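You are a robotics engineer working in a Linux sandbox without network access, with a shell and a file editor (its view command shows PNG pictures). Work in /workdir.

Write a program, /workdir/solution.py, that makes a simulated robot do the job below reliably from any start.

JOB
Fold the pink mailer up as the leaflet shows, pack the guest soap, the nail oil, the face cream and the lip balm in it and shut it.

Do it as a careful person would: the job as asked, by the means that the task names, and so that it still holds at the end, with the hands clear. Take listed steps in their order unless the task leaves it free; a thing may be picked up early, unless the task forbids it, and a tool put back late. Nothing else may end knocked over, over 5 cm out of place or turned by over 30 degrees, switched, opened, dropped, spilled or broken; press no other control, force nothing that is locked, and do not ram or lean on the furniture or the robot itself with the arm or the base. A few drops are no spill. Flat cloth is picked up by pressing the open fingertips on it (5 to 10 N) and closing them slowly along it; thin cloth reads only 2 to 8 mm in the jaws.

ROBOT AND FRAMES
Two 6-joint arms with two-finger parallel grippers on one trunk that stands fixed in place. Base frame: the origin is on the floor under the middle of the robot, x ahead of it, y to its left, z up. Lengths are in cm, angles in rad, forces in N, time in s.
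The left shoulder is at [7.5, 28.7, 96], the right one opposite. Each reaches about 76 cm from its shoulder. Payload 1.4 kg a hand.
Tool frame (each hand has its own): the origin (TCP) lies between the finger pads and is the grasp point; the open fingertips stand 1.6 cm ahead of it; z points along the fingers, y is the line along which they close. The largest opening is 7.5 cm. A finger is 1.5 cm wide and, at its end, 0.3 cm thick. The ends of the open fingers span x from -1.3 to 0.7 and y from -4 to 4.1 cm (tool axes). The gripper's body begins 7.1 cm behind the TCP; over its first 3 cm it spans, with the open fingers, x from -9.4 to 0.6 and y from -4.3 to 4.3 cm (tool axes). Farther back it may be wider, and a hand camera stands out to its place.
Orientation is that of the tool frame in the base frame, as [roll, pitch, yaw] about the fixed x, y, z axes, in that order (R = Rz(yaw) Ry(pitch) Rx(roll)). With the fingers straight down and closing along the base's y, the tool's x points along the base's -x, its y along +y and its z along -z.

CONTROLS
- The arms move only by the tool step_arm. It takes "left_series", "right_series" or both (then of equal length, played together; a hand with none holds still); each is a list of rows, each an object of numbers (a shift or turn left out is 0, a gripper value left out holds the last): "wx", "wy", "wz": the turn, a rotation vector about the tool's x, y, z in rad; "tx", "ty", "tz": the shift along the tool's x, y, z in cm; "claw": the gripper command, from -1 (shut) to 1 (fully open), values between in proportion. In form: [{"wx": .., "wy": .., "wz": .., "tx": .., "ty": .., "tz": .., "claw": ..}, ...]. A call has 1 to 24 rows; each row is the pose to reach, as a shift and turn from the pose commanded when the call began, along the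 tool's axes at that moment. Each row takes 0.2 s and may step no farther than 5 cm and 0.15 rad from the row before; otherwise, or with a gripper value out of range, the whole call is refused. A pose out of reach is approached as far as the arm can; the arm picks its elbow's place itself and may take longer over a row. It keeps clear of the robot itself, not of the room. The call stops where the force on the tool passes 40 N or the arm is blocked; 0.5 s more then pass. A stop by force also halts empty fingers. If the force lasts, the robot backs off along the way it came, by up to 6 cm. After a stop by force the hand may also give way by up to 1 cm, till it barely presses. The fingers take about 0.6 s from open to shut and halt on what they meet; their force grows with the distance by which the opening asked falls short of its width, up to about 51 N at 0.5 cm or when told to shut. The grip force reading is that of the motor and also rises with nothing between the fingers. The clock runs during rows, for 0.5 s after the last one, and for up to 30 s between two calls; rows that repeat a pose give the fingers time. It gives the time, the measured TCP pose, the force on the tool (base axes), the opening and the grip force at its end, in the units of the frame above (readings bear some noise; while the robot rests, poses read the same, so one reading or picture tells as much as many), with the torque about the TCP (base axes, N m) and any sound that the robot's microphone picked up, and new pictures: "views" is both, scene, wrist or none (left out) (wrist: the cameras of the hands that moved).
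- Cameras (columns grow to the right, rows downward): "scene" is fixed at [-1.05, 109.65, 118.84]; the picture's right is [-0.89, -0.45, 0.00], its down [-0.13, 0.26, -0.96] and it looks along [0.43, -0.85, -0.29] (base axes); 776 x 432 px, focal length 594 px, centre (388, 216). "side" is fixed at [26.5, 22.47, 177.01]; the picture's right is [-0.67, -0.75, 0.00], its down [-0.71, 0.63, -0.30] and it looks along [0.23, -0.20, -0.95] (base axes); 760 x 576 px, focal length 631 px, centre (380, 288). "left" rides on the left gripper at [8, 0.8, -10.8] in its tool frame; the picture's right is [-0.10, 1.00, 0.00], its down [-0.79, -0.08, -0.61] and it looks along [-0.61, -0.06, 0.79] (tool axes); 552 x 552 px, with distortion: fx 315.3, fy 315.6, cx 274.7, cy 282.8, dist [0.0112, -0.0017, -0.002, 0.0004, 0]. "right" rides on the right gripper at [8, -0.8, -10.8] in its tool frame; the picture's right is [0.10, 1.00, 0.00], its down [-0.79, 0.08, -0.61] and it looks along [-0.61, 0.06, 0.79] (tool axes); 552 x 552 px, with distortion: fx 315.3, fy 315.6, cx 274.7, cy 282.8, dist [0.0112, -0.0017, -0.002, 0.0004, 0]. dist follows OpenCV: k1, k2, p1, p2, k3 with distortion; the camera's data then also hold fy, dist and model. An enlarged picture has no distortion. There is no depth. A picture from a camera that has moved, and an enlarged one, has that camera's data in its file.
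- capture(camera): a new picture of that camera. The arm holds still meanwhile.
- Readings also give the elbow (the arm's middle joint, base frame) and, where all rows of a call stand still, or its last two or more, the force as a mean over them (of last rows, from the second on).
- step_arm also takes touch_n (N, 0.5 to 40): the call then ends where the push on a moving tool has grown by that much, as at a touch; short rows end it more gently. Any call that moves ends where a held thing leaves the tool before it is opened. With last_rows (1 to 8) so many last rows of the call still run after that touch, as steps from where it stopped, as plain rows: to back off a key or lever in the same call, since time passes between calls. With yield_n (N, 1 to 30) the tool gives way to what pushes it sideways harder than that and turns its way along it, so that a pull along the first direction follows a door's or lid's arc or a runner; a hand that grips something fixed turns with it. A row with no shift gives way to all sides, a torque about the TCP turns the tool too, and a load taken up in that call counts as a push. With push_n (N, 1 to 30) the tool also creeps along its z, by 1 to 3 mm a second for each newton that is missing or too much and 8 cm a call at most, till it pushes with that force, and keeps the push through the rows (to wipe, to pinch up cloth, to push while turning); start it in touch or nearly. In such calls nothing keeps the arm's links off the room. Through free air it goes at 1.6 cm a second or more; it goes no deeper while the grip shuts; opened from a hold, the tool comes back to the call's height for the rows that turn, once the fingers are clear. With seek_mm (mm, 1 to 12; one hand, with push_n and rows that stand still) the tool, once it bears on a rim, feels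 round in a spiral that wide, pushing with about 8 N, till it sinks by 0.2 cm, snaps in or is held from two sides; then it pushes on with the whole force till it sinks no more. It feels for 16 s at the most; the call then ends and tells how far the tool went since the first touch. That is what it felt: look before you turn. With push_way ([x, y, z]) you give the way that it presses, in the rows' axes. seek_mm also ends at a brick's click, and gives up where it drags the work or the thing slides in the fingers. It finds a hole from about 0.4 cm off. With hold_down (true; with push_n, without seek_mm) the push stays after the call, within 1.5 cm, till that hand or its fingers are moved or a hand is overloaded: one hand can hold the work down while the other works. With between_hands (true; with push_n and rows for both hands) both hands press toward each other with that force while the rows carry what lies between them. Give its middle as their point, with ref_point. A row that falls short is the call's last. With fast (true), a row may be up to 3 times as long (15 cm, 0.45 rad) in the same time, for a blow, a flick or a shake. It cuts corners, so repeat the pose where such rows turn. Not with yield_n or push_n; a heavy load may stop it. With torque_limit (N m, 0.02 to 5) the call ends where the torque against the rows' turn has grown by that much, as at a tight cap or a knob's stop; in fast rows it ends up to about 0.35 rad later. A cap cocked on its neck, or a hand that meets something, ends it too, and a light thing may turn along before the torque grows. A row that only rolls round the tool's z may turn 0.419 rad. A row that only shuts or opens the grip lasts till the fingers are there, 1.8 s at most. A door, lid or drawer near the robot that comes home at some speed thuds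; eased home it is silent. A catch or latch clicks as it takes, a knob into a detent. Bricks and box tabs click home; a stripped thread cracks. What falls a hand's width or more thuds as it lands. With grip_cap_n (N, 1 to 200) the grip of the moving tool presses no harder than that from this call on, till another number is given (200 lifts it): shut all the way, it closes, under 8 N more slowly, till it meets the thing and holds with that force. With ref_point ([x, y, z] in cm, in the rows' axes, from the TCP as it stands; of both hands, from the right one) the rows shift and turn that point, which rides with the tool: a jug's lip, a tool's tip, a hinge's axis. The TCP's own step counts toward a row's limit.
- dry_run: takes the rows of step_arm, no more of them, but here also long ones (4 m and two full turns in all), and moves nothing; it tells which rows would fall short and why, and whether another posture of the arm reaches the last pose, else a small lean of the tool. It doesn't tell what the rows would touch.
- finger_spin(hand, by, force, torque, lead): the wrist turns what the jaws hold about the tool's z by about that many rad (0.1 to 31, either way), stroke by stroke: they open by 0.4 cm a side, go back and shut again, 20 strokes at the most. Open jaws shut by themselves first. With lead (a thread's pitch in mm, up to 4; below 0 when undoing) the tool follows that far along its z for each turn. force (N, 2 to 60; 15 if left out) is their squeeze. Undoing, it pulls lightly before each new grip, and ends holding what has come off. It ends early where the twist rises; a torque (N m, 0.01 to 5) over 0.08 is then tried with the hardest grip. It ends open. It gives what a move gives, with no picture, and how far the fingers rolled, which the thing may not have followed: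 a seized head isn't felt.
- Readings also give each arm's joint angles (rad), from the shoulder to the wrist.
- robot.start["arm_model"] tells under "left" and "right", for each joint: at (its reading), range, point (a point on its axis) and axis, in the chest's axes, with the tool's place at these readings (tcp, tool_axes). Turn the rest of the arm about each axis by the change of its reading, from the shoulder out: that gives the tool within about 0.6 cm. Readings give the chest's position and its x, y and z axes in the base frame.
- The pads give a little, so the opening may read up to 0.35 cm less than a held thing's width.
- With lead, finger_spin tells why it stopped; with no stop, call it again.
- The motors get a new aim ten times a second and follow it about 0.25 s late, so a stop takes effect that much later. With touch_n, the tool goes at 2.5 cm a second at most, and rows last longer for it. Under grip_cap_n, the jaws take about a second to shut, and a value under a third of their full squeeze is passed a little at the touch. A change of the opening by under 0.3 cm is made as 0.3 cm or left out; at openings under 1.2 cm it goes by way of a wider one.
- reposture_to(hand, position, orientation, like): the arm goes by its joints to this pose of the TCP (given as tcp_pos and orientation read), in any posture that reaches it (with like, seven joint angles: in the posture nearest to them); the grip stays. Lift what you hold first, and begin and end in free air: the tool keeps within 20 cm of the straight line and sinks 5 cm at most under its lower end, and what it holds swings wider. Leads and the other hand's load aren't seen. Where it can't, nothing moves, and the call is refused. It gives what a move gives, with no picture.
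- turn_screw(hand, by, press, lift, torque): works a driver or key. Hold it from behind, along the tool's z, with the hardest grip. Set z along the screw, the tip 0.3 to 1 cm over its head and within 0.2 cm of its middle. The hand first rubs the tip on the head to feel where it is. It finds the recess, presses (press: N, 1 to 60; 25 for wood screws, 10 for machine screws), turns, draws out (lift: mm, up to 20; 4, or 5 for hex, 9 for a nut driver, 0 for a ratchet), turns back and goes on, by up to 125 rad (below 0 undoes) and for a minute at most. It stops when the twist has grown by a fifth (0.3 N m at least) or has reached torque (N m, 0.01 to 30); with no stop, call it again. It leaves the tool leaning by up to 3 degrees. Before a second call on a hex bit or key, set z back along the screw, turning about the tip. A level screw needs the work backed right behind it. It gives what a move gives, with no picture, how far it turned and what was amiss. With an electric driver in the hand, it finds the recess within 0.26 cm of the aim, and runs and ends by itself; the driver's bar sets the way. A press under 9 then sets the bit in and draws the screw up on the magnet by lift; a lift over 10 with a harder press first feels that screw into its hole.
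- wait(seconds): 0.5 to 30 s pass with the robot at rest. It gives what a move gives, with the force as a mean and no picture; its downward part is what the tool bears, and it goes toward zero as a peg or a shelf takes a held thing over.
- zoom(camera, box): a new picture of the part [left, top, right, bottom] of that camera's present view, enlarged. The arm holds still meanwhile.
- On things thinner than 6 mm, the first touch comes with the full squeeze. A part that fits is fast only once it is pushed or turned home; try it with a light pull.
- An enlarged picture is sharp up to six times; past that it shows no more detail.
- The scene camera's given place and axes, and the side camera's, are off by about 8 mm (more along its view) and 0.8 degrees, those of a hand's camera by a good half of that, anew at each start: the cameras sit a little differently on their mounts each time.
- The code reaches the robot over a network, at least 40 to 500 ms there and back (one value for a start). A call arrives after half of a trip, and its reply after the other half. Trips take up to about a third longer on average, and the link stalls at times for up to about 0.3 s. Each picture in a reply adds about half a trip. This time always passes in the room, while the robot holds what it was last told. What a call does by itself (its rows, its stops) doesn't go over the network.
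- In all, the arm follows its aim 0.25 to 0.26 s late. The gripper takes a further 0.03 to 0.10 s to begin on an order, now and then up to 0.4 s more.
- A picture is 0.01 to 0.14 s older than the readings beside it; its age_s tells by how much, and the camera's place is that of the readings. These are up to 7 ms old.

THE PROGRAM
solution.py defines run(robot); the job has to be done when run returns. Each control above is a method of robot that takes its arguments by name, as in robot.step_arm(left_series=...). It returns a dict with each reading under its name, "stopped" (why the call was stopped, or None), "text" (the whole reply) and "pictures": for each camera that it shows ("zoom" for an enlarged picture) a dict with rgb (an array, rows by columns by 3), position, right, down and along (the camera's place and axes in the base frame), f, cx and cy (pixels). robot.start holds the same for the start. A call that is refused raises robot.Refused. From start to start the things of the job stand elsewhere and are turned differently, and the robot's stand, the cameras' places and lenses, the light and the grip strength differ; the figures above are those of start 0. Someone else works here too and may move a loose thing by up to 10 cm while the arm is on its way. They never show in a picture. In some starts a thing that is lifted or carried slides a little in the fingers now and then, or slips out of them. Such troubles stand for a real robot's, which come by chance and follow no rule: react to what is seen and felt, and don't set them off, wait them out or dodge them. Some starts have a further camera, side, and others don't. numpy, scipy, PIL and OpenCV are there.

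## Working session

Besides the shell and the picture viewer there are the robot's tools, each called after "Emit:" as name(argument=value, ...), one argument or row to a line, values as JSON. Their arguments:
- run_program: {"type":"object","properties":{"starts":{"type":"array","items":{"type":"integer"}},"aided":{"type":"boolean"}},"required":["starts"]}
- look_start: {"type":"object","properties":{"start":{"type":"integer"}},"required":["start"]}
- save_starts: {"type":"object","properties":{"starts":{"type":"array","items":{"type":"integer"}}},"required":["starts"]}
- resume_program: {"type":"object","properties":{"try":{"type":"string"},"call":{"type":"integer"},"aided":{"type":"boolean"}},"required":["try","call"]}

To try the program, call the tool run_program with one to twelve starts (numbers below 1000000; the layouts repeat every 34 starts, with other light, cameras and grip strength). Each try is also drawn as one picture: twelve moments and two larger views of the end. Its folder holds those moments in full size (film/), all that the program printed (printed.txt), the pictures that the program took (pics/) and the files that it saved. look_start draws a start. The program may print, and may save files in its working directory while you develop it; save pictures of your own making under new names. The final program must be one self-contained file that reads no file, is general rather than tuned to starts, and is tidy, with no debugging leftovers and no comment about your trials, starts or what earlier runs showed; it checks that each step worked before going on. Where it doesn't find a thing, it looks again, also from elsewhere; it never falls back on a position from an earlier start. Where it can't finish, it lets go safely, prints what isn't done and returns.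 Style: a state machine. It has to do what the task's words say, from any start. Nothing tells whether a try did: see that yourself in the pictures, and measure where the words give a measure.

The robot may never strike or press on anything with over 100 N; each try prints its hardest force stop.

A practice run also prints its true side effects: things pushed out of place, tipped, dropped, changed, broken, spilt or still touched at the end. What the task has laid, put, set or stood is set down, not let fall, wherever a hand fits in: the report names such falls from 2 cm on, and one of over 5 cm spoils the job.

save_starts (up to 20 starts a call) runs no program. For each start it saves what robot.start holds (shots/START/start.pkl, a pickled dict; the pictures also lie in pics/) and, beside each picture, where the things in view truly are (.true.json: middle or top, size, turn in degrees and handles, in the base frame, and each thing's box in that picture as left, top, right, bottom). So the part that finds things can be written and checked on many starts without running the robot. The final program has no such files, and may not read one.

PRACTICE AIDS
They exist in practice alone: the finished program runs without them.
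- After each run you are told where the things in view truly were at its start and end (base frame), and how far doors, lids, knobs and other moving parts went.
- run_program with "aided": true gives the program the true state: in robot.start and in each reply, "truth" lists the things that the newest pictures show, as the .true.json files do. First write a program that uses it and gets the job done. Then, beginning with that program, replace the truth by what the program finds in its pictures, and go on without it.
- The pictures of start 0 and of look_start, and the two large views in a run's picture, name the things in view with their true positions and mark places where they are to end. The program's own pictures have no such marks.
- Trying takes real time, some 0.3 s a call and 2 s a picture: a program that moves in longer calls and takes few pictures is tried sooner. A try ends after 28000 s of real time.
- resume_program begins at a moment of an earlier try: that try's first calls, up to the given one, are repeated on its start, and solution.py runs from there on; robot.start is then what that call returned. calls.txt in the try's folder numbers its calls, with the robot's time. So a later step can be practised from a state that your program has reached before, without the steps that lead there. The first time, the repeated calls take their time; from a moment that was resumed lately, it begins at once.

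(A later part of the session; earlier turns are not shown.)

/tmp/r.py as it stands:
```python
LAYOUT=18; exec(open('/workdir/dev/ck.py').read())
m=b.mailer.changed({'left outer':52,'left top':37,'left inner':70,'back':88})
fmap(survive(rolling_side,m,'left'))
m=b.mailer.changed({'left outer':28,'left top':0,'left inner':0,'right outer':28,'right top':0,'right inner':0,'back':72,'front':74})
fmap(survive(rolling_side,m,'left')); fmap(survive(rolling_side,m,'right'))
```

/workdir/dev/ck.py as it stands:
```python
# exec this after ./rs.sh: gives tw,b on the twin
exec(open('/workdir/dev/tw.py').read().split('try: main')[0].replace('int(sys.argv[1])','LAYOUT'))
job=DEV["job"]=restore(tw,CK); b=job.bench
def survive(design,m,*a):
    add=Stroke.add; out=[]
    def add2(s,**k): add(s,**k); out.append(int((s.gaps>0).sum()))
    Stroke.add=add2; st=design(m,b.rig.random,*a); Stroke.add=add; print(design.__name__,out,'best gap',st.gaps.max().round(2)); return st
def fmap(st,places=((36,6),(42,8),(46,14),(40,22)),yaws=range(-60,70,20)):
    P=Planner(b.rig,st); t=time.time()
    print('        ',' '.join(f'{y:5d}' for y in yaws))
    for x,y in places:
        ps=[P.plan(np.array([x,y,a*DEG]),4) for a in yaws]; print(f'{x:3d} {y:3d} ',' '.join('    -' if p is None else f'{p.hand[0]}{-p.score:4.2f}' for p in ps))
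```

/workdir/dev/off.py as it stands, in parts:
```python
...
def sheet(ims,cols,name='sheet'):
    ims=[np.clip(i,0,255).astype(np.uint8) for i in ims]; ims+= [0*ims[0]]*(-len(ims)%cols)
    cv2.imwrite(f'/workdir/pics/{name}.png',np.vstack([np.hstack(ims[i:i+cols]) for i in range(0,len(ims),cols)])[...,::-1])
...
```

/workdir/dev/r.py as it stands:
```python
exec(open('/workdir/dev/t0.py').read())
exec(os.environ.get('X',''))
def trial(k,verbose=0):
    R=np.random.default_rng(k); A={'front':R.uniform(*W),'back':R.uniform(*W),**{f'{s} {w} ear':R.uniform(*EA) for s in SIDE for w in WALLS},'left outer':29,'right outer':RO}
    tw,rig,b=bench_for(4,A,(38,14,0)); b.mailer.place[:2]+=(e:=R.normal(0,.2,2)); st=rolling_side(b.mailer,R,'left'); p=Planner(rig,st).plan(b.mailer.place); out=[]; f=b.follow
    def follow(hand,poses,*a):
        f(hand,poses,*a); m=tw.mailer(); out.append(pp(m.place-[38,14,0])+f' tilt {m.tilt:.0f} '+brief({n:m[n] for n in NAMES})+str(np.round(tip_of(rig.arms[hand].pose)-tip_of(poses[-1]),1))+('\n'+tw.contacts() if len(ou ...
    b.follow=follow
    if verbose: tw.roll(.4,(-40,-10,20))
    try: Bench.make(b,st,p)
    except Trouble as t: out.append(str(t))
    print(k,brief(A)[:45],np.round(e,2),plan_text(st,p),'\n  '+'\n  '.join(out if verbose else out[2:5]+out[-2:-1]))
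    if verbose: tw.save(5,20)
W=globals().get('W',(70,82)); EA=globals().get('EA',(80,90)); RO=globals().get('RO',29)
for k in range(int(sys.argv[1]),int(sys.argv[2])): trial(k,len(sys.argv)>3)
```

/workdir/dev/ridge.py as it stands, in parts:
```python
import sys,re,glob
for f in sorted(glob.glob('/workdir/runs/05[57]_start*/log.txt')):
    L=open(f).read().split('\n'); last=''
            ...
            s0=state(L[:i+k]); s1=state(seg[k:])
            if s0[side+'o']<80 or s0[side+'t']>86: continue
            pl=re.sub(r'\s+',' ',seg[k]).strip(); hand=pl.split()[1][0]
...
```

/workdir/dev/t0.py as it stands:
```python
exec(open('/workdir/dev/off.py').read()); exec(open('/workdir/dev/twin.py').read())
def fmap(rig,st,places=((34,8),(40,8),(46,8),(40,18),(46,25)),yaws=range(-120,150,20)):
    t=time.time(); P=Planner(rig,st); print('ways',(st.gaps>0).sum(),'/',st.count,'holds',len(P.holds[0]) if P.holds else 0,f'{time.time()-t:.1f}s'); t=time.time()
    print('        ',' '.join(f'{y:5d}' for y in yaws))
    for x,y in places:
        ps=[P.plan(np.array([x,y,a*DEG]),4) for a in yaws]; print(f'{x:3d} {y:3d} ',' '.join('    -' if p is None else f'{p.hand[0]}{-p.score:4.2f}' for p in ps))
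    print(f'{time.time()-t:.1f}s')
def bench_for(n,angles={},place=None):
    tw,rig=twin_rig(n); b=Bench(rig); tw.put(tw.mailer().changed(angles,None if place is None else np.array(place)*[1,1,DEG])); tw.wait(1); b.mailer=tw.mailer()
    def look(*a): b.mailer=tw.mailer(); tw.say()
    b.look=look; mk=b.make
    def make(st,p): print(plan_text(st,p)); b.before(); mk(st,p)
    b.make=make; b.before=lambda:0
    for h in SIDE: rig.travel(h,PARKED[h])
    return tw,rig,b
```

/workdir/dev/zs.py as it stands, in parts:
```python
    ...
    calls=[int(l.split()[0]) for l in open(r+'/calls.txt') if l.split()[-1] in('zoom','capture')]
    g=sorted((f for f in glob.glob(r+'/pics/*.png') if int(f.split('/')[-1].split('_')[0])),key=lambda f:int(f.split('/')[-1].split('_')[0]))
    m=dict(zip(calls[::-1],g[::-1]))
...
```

View /workdir/pics/sheet.png

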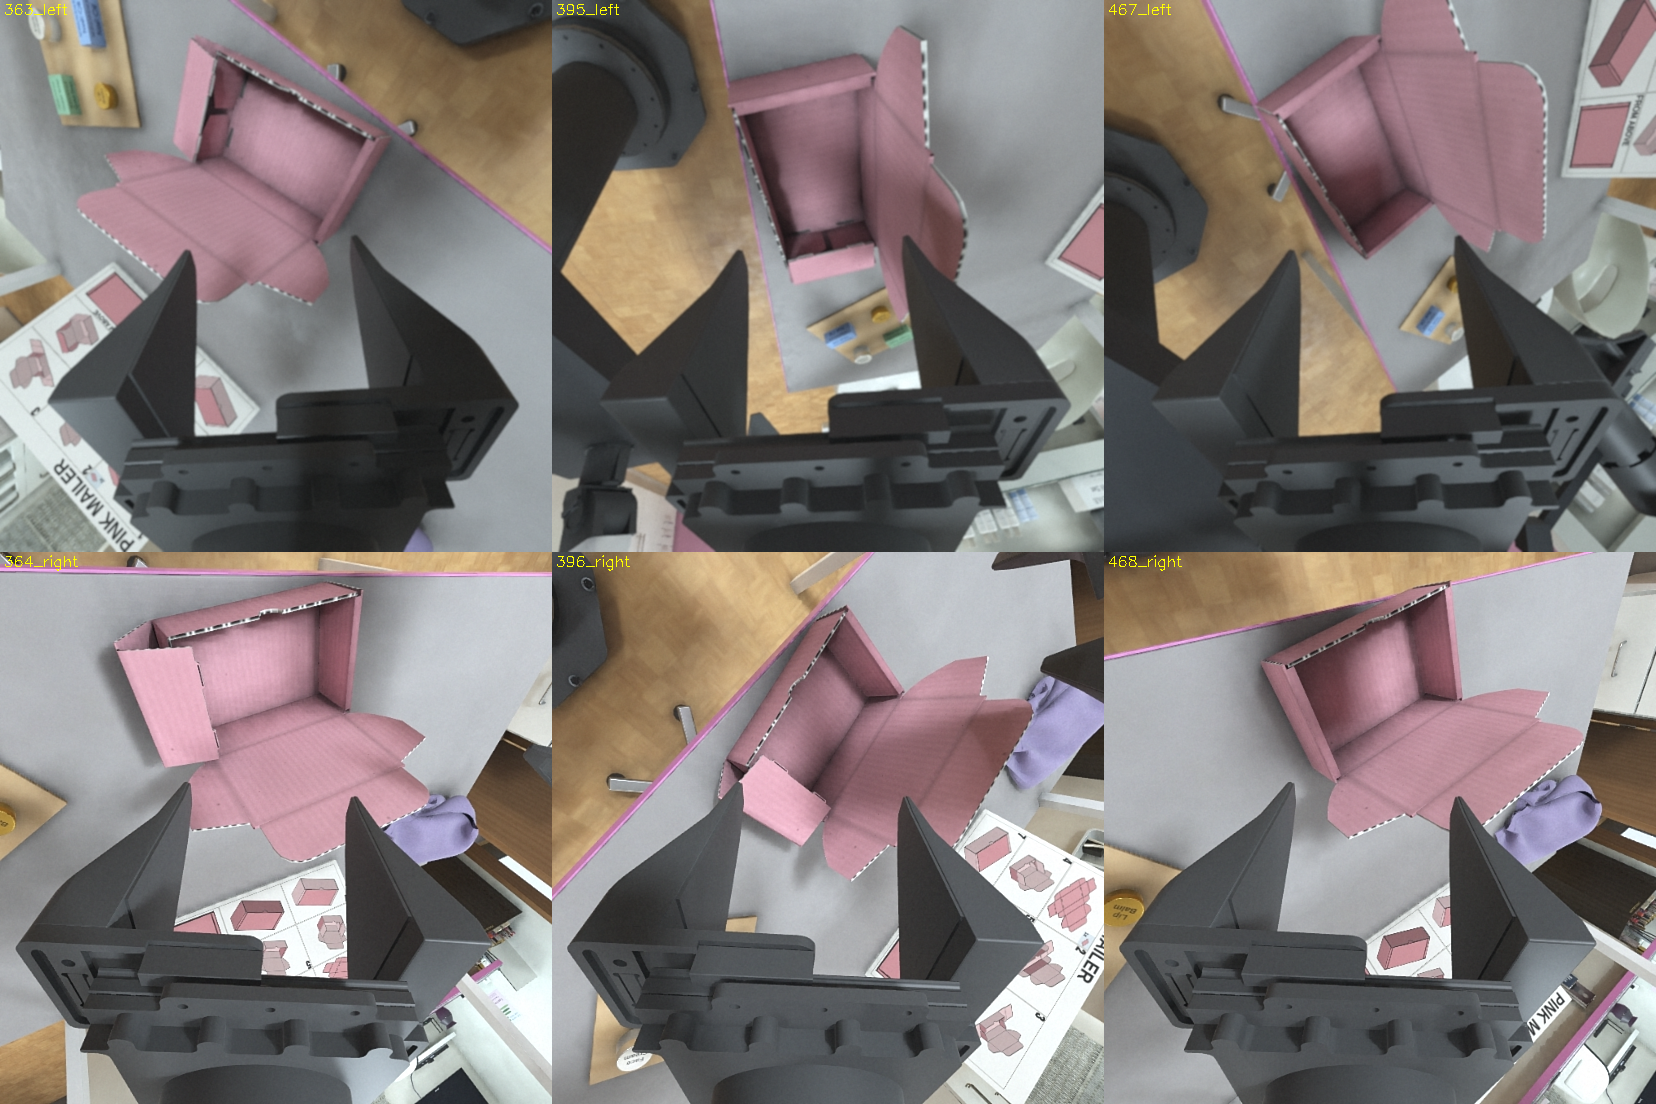

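```bash
cd /workdir && sed -e "s#05\[57\]_start#0[678]?_start#" -e "s#if s0\[side+'o'\]<80#if not s0 or s0[side+'o']<80#" dev/ridge.py > /tmp/r.py && python /tmp/r.py | cut -c1-230
```

```text
060_start10 r right -0.05 [-0.5,-9.0,4.1] up[-3,-8,4] cam[-9,3,-2]  [91, 84, 84, 85, 90, 78, 86] -> [91, 88, 85, 89, 89, 93, 86]  463 r err [-0.6 -0.2 -1.1] F [ -0.8 1.8 -21.1] jaw 5.35 ( CLICK
061_start14 r right -0.05 [-0.9,-9.1,4.2] up[-4,-8,4] cam[-9,4,-2]  [91, 88, 88, 90, 90, 82, 97] -> [92, 88, 88, 90, 89, 93, 86]  529 r err [-1. 0.3 -1.1] F [ -0. 2.1 -19.9] jaw 5.4  
061_start14 l left -0.77 [1.1,9.2,4.2] up[-5,7,4] cam[-9,-5,-3] hol [91, 90, 90, 86, 90, 81, 86] -> [91, 90, 90, 86, 89, 93, 86]  612 l err [-0.9 -0. -0.9] F [ -2.1 0.5 -19.8] jaw 5.38  CLICK
062_start19 l left -0.18 [-1.0,9.1,4.1] up[-4,8,4] cam[-9,-3,-2] ho [86, 90, 90, 90, 90, 82, 97] -> [91, 89, 90, 90, 90, 93, 86]  304 l err [-0.5 -0.1 -0.8] F [ -0.3 -1.8 -18.9] jaw 5.36  
062_start19 r right -0.06 [-0.1,-9.1,4.2] up[-4,-8,4] cam[-9,4,-2]  [91, 90, 90, 90, 90, 80, 100] -> [91, 89, 90, 90, 90, 93, 86]  366 r err [-1.1 0.1 -1.5] F [ -1.1 1.2 -20.3] jaw 5.36  
062_start20 l left -0.25 [-0.3,9.1,4.2] up[-4,8,4] cam[-9,-4,-2] ho [91, 88, 87, 90, 90, 81, 86] -> [86, 88, 88, 90, 88, 93, 86]  347 l err [-0.5 -0.2 -0.8] F [ -0.4 -1.5 -18.9] jaw 5.4  
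062_start20 r right -0.14 [0.3,-9.1,4.2] up[-4,-8,4] cam[-9,4,-2] h [90, 89, 93, 83, 89, 81, 86] -> [91, 90, 90, 90, 88, 93, 86]  434 r err [-1.2 0.1 -1.7] F [ -1. 0.6 -21.1] jaw 5.4  
062_start21 l left -0.15 [-0.8,9.1,4.2] up[-4,8,4] cam[-9,-3,-2] ho [90, 89, 85, 81, 89, 81, 86] -> [91, 89, 85, 84, 89, 93, 86]  323 l err [-0.7 -0.3 -1. ] F [ -0.3 -1.1 -18.1] jaw 5.36  
062_start21 r right -0.17 [-0.4,-9.0,4.2] up[-4,-8,4] cam[-9,3,-2]  [90, 90, 90, 98, 89, 80, 100] -> [91, 90, 90, 98, 90, 93, 86]  405 r err [-0.9 0.1 -1.2] F [ -0.9 1.1 -20.2] jaw 5.43  
062_start44 l left -0.13 [-0.8,9.1,4.1] up[-4,8,4] cam[-9,-3,-2] ho [85, 88, 87, 84, 89, 80, 86] -> [91, 88, 85, 84, 89, 93, 86]  279 l err [-0.5 -0.2 -0.6] F [ -0.4 -2. -19.8] jaw 5.43  
062_start44 r right -0.29 [1.2,-9.2,4.2] up[-5,-8,4] cam[-9,4,-2] h [91, 90, 90, 90, 90, 80, 100] -> [91, 90, 90, 90, 90, 93, 86]  331 r err [-0.7 -0.8 -1.4] F [ -0.5 3.2 -21.8] jaw 5.38  
062_start46 l left -0.10 [-1.0,9.1,4.1] up[-3,8,4] cam[-9,-3,-2] ho [91, 87, 85, 90, 90, 82, 86] -> [91, 88, 89, 90, 89, 93, 86]  268 l err [-0.6 -0.2 -0.6] F [ -0.7 -1.2 -19.1] jaw 5.3  
062_start46 r right -0.05 [-0.6,-9.1,4.2] up[-4,-8,4] cam[-9,3,-2]  [91, 88, 85, 91, 89, 76, 86] -> [91, 90, 85, 91, 89, 93, 86]  316 r err [-0.8 -0.5 -1.2] F [ -0.6 2.5 -21.8] jaw 5.34  CLICK
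062_start48 r right -0.05 [-0.9,-9.0,4.1] up[-3,-8,4] cam[-9,3,-2]  [91, 88, 89, 82, 90, 81, 86] -> [91, 88, 90, 83, 89, 93, 86]  339 r err [-1. 0.1 -1. ] F [ -0.7 1.3 -20.9] jaw 5.44  
062_start48 l left -0.24 [-1.0,9.0,4.1] up[-3,8,4] cam[-9,-3,-2] ho [91, 88, 88, 84, 91, 73, 86] -> [91, 90, 88, 84, 90, 93, 86]  386 l err [-0.6 -0.2 -0.5] F [ -1.1 -0.5 -19.5] jaw 5.36  CLICK
071_start34 r right -0.06 [-0.3,-9.1,4.2] up[-4,-8,4] cam[-9,4,-2]  [91, 88, 90, 67, 90, 81, 86] -> [91, 88, 89, 65, 89, 93, 86]  345 r err [-0.9 -0.2 -1.2] F [ -1.3 -0.2 -19.8] jaw 5.3  
071_start34 l left -0.08 [-0.6,9.1,4.2] up[-4,8,4] cam[-9,-3,-2] ho [91, 89, 88, 88, 90, 78, 86] -> [91, 90, 88, 88, 89, 93, 86]  394 l err [-0.6 -0.2 -0.8] F [ -0.7 -1.3 -19. ] jaw 5.35  CLICK
071_start35 l left -0.08 [-0.1,9.1,4.2] up[-4,8,4] cam[-9,-4,-2] ho [91, 88, 89, 90, 90, 82, 86] -> [91, 89, 90, 90, 90, 93, 86]  301 l err [-0.9 -0. -0.7] F [ -1.4 -0.3 -20.1] jaw 5.38  
071_start35 r right -0.05 [-1.0,-9.1,4.2] up[-4,-8,4] cam[-9,3,-2]  [91, 89, 93, 69, 91, 77, 86] -> [91, 90, 89, 90, 91, 93, 86]  361 r err [-0.7 0.1 -0.8] F [ -0.9 1.8 -20.4] jaw 5.42  CLICK
071_start36 l left -0.16 [-0.9,9.1,4.2] up[-4,8,4] cam[-9,-3,-2] ho [90, 88, 86, 90, 90, 81, 86] -> [86, 88, 90, 90, 89, 93, 86]  396 l err [-0.5 -0.2 -0.7] F [ -0.3 -1.6 -19.4] jaw 5.41  
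071_start36 r right -0.07 [-0.3,-9.1,4.2] up[-4,-8,4] cam[-9,4,-2]  [90, 90, 89, 90, 89, 80, 100] -> [91, 90, 89, 90, 88, 93, 86]  460 r err [-1.3 0.2 -1.3] F [ -0.8 0.5 -20.2] jaw 5.41  
071_start37 r right -0.08 [0.9,-9.1,4.2] up[-5,-8,4] cam[-9,4,-2] h [90, 89, 90, 90, 91, 81, 98] -> [91, 89, 85, 90, 88, 93, 86]  298 r err [-1.2 -0. -1.4] F [ -1.5 -1. -19.3] jaw 5.38  
071_start37 l left -0.05 [-0.6,9.1,4.2] up[-4,8,4] cam[-9,-4,-2] ho [91, 90, 89, 84, 90, 77, 86] -> [91, 90, 89, 86, 90, 93, 86]  347 l err [-0.9 -0.3 -0.8] F [ -0.9 -1.1 -18.9] jaw 5.38  CLICK
071_start38 r right -0.05 [-0.7,-9.1,4.2] up[-4,-8,4] cam[-9,3,-2]  [91, 88, 90, 90, 90, 80, 99] -> [91, 88, 90, 90, 89, 93, 86]  306 r err [-0.9 -0.1 -0.9] F [ -0.2 2.6 -21.7] jaw 5.36  
071_start38 l left -0.10 [-0.8,9.0,4.1] up[-4,8,4] cam[-9,-3,-2] ho [91, 90, 90, 85, 90, 80, 86] -> [91, 91, 90, 85, 89, 93, 86]  355 l err [-0.8 0.1 -0.8] F [ -0.4 -2.7 -20. ] jaw 5.38  
071_start49 l left -0.09 [-1.0,9.1,4.2] up[-4,8,4] cam[-9,-4,-2] ho [91, 90, 94, 83, 89, 80, 86] -> [91, 90, 85, 85, 89, 93, 86]  364 l err [-0.4 -0.3 -0.9] F [ -0.8 -1.6 -19.1] jaw 5.35  
071_start85 r right -0.73 [0.5,-9.0,4.1] up[-2,-9,5] cam[10,-1,1] h [90, 89, 82, 90, 89, 82, 86] -> [92, 89, 81, 90, 89, 93, 86]  
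071_start85 l left -0.11 [-0.7,9.1,4.2] up[-4,8,4] cam[-9,-4,-2] ho [91, 89, 90, 85, 89, 78, 102] -> [91, 91, 85, 85, 89, 93, 86]  411 l err [-0.6 0. -0.6] F [ 0.5 -2.7 -19.4] jaw 5.37  CLICK
075_start39 r right -0.05 [-0.6,-9.0,4.1] up[-3,-8,4] cam[-9,3,-1]  [91, 83, 85, 80, 90, 75, 86] -> [92, 87, 90, 84, 90, 93, 86]  293 r err [-0.9 -0.1 -0.8] F [ -0.2 2.2 -21.4] jaw 5.38  CLICK
075_start39 l left -0.13 [-0.9,9.0,4.1] up[-4,8,4] cam[-9,-3,-2] ho [91, 88, 90, 99, 90, 69, 86] -> [91, 88, 90, 99, 90, 70, 86]  342 l err [-0.3 -0.1 -0.4] F [ -1.2 -1.6 -20.2] jaw 5.34  
075_start39 l left -0.31 [1.5,9.4,4.3] up[-7,6,4] cam[-7,-6,-3] hol [91, 89, 90, 89, 91, 69, 109] -> [91, 89, 89, 98, 50, 61, 66]  372 l err [-1. -0.3 -0.9] F [ -1.6 -1.4 -19.6] jaw 5.38  
075_start39 l left -0.97 [-1.0,9.1,4.1] up[-3,8,4] cam[-9,-3,-2] ho [91, 88, 90, 97, 89, 73, 86] -> [91, 90, 90, 89, 90, 93, 86]  421 l err [-0.4 -0. -0.7] F [ -1. -1.7 -19.6] jaw 5.34  CLICK
075_start40 r right -0.05 [-0.7,-9.1,4.2] up[-4,-8,4] cam[-9,3,-2]  [91, 88, 86, 102, 91, 80, 86] -> [91, 89, 90, 101, 89, 93, 86]  304 r err [-1. 0.1 -1. ] F [ -0. 2.6 -21.3] jaw 5.38  
075_start40 l left -0.61 [-1.0,9.1,6.2] up[-4,8,4] cam[-9,-4,-2] ho [91, 91, 88, 71, 90, 81, 100] -> [91, 91, 88, 89, 90, 93, 86]  351 l err [-0.4 -0.3 -0.4] F [ -1.3 -1.4 -10.3] jaw 3.67  
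075_start41 l left -0.16 [-0.8,9.1,4.2] up[-4,8,4] cam[-9,-4,-2] ho [91, 89, 85, 86, 90, 80, 86] -> [92, 89, 89, 86, 89, 93, 86]  312 l err [-1.1 -0.3 -0.9] F [ -0.8 -1.3 -19.5] jaw 5.35  
075_start41 r right -0.33 [0.8,-9.2,4.2] up[-5,-8,4] cam[-9,4,-2] h [91, 89, 90, 89, 90, 72, 86] -> [91, 89, 90, 89, 89, 72, 86]  
075_start41 r right -0.54 [-1.0,-9.5,4.3] up[-7,-6,4] cam[-7,6,-4]  [91, 89, 90, 89, 89, 72, 86] -> [91, 90, 90, 89, 88, 93, 86]  376 r err [-1.9 0.7 -1.9] F [ -2.2 -1.5 -18.9] jaw 5.32  CLICK
075_start42 r right -0.90 [1.2,-8.9,4.1] up[-3,-9,4] cam[-10,2,-1]  [91, 89, 85, 84, 90, 81, 86] -> [92, 89, 89, 89, 89, 93, 86]  342 r err [-0.8 -0.7 -1.1] F [ -0.2 3.2 -21.5] jaw 5.39  
075_start42 l left -0.07 [0.2,9.1,4.2] up[-4,8,4] cam[-9,-4,-2] hol [91, 90, 91, 89, 90, 81, 99] -> [91, 90, 91, 89, 90, 93, 86]  391 l err [-0.5 -0.3 -0.6] F [ -0.7 -1.9 -20.1] jaw 5.39  
075_start43 l left -0.05 [-0.9,9.1,4.2] up[-4,8,4] cam[-9,-3,-2] ho [91, 87, 89, 90, 90, 82, 86] -> [91, 88, 86, 90, 89, 93, 86]  358 l err [-0.3 -0.1 -0.7] F [ -1.4 -1.4 -19.4] jaw 5.37  
075_start43 r right -0.47 [0.6,-9.3,4.3] up[-7,-6,4] cam[-7,6,-3] h [91, 90, 90, 85, 90, 79, 86] -> [91, 90, 90, 89, 89, 93, 86]  467 r err [-1.5 0.6 -1.4] F [ -2.2 0.1 -19.2] jaw 5.3  
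075_start45 l left -0.08 [-0.5,9.0,4.1] up[-4,8,4] cam[-9,-3,-2] ho [81, 88, 83, 90, 89, 81, 86] -> [91, 89, 90, 90, 89, 93, 86]  314 l err [-0.8 -0. -0.8] F [ -1.1 -1.2 -20.3] jaw 5.4  
075_start56 r right -0.05 [-0.2,-9.1,4.2] up[-4,-8,4] cam[-9,3,-2]  [89, 88, 89, 90, 91, 81, 98] -> [91, 89, 90, 90, 91, 93, 86]  358 r err [-1.1 0.4 -1.1] F [ -0.6 1.6 -21.1] jaw 5.4  
075_start56 l left -0.09 [-0.8,9.0,4.1] up[-4,8,4] cam[-9,-3,-2] ho [91, 90, 84, 85, 90, 80, 86] -> [91, 90, 84, 85, 90, 93, 86]  423 l err [-0.4 -0.1 -0.7] F [ -1.5 -1.2 -19.5] jaw 5.42  
080_start28 r right -0.10 [-0.4,-9.3,4.2] up[-6,-7,4] cam[-8,5,-3]  [91, 88, 90, 90, 90, 80, 86] -> [91, 88, 89, 90, 89, 93, 86]  370 r err [-1.4 0.1 -1.8] F [ -2. -0.3 -19.2] jaw 5.32  
080_start28 l left -0.27 [1.4,9.4,4.3] up[-7,6,4] cam[-7,-6,-4] hol [91, 90, 90, 85, 90, 80, 86] -> [91, 90, 90, 85, 89, 93, 86]  456 l err [-1.5 -0.6 -1.4] F [ -2.9 -0. -17.8] jaw 5.24  
```

View /workdir/runs/082_start62/film.png

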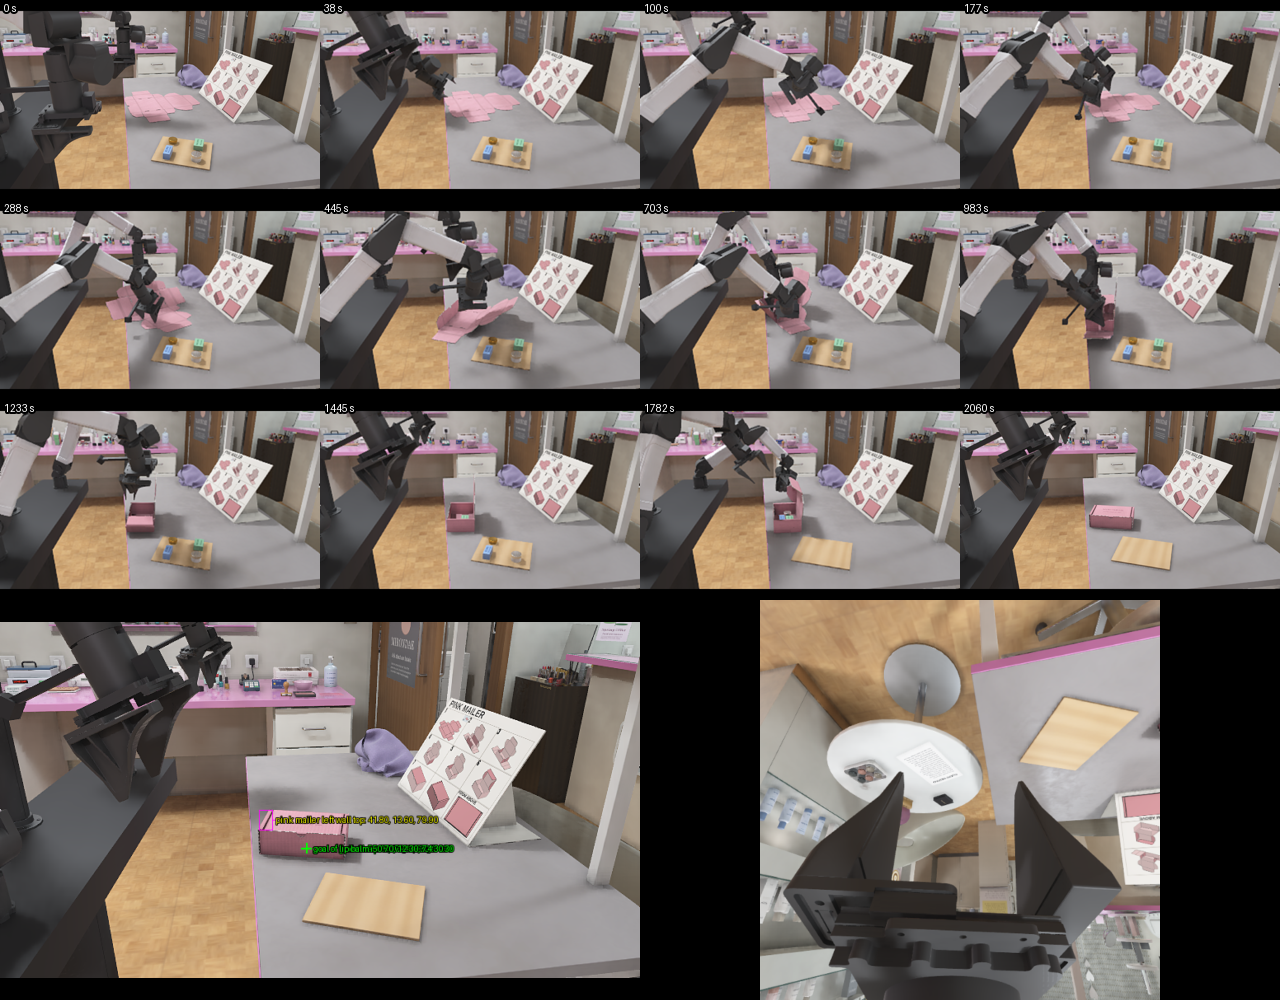

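```bash
cd /workdir && cat > dev/ends.py <<'E'
"""python dev/ends.py RUN: the last two wrist pictures of each try, cropped round the box"""
import cv2,numpy as np,glob,sys,os
from scipy import ndimage
ims=[]
for d in sorted(glob.glob(f'/workdir/runs/{sys.argv[1]}_start*')):
    for f in sorted(glob.glob(d+'/pics/*.png'),key=lambda f:int(os.path.basename(f).split('_')[0]))[-2:]:
        im=cv2.imread(f); b,g,r=[cv2.blur(im[...,k].astype(float),(3,3))+2 for k in range(3)]
        lab,n=ndimage.label(ndimage.binary_opening((r/g>1.2)&(b/g>0.95)&(r>45),iterations=5)); ys,xs=np.nonzero(lab==np.bincount(lab.ravel())[1:].argmax()+1)
        s=min(max(np.ptp(xs),np.ptp(ys))+30,552); x,y=[int(np.clip((max(k)+min(k)-s)/2,0,552-s)) for k in (xs,ys)]
        im=cv2.resize(im[y:y+s,x:x+s],(330,330),interpolation=cv2.INTER_CUBIC); cv2.putText(im,d.split('_')[-1],(3,14),0,.5,(0,255,255),1); ims.append(im)
ims+=[ims[0]*0]*(-len(ims)%4)
cv2.imwrite('/workdir/pics/sheet.png',np.vstack([np.hstack(ims[k:k+4]) for k in range(0,len(ims),4)]))
E
python dev/ends.py 082
```

```text
(no output)
```

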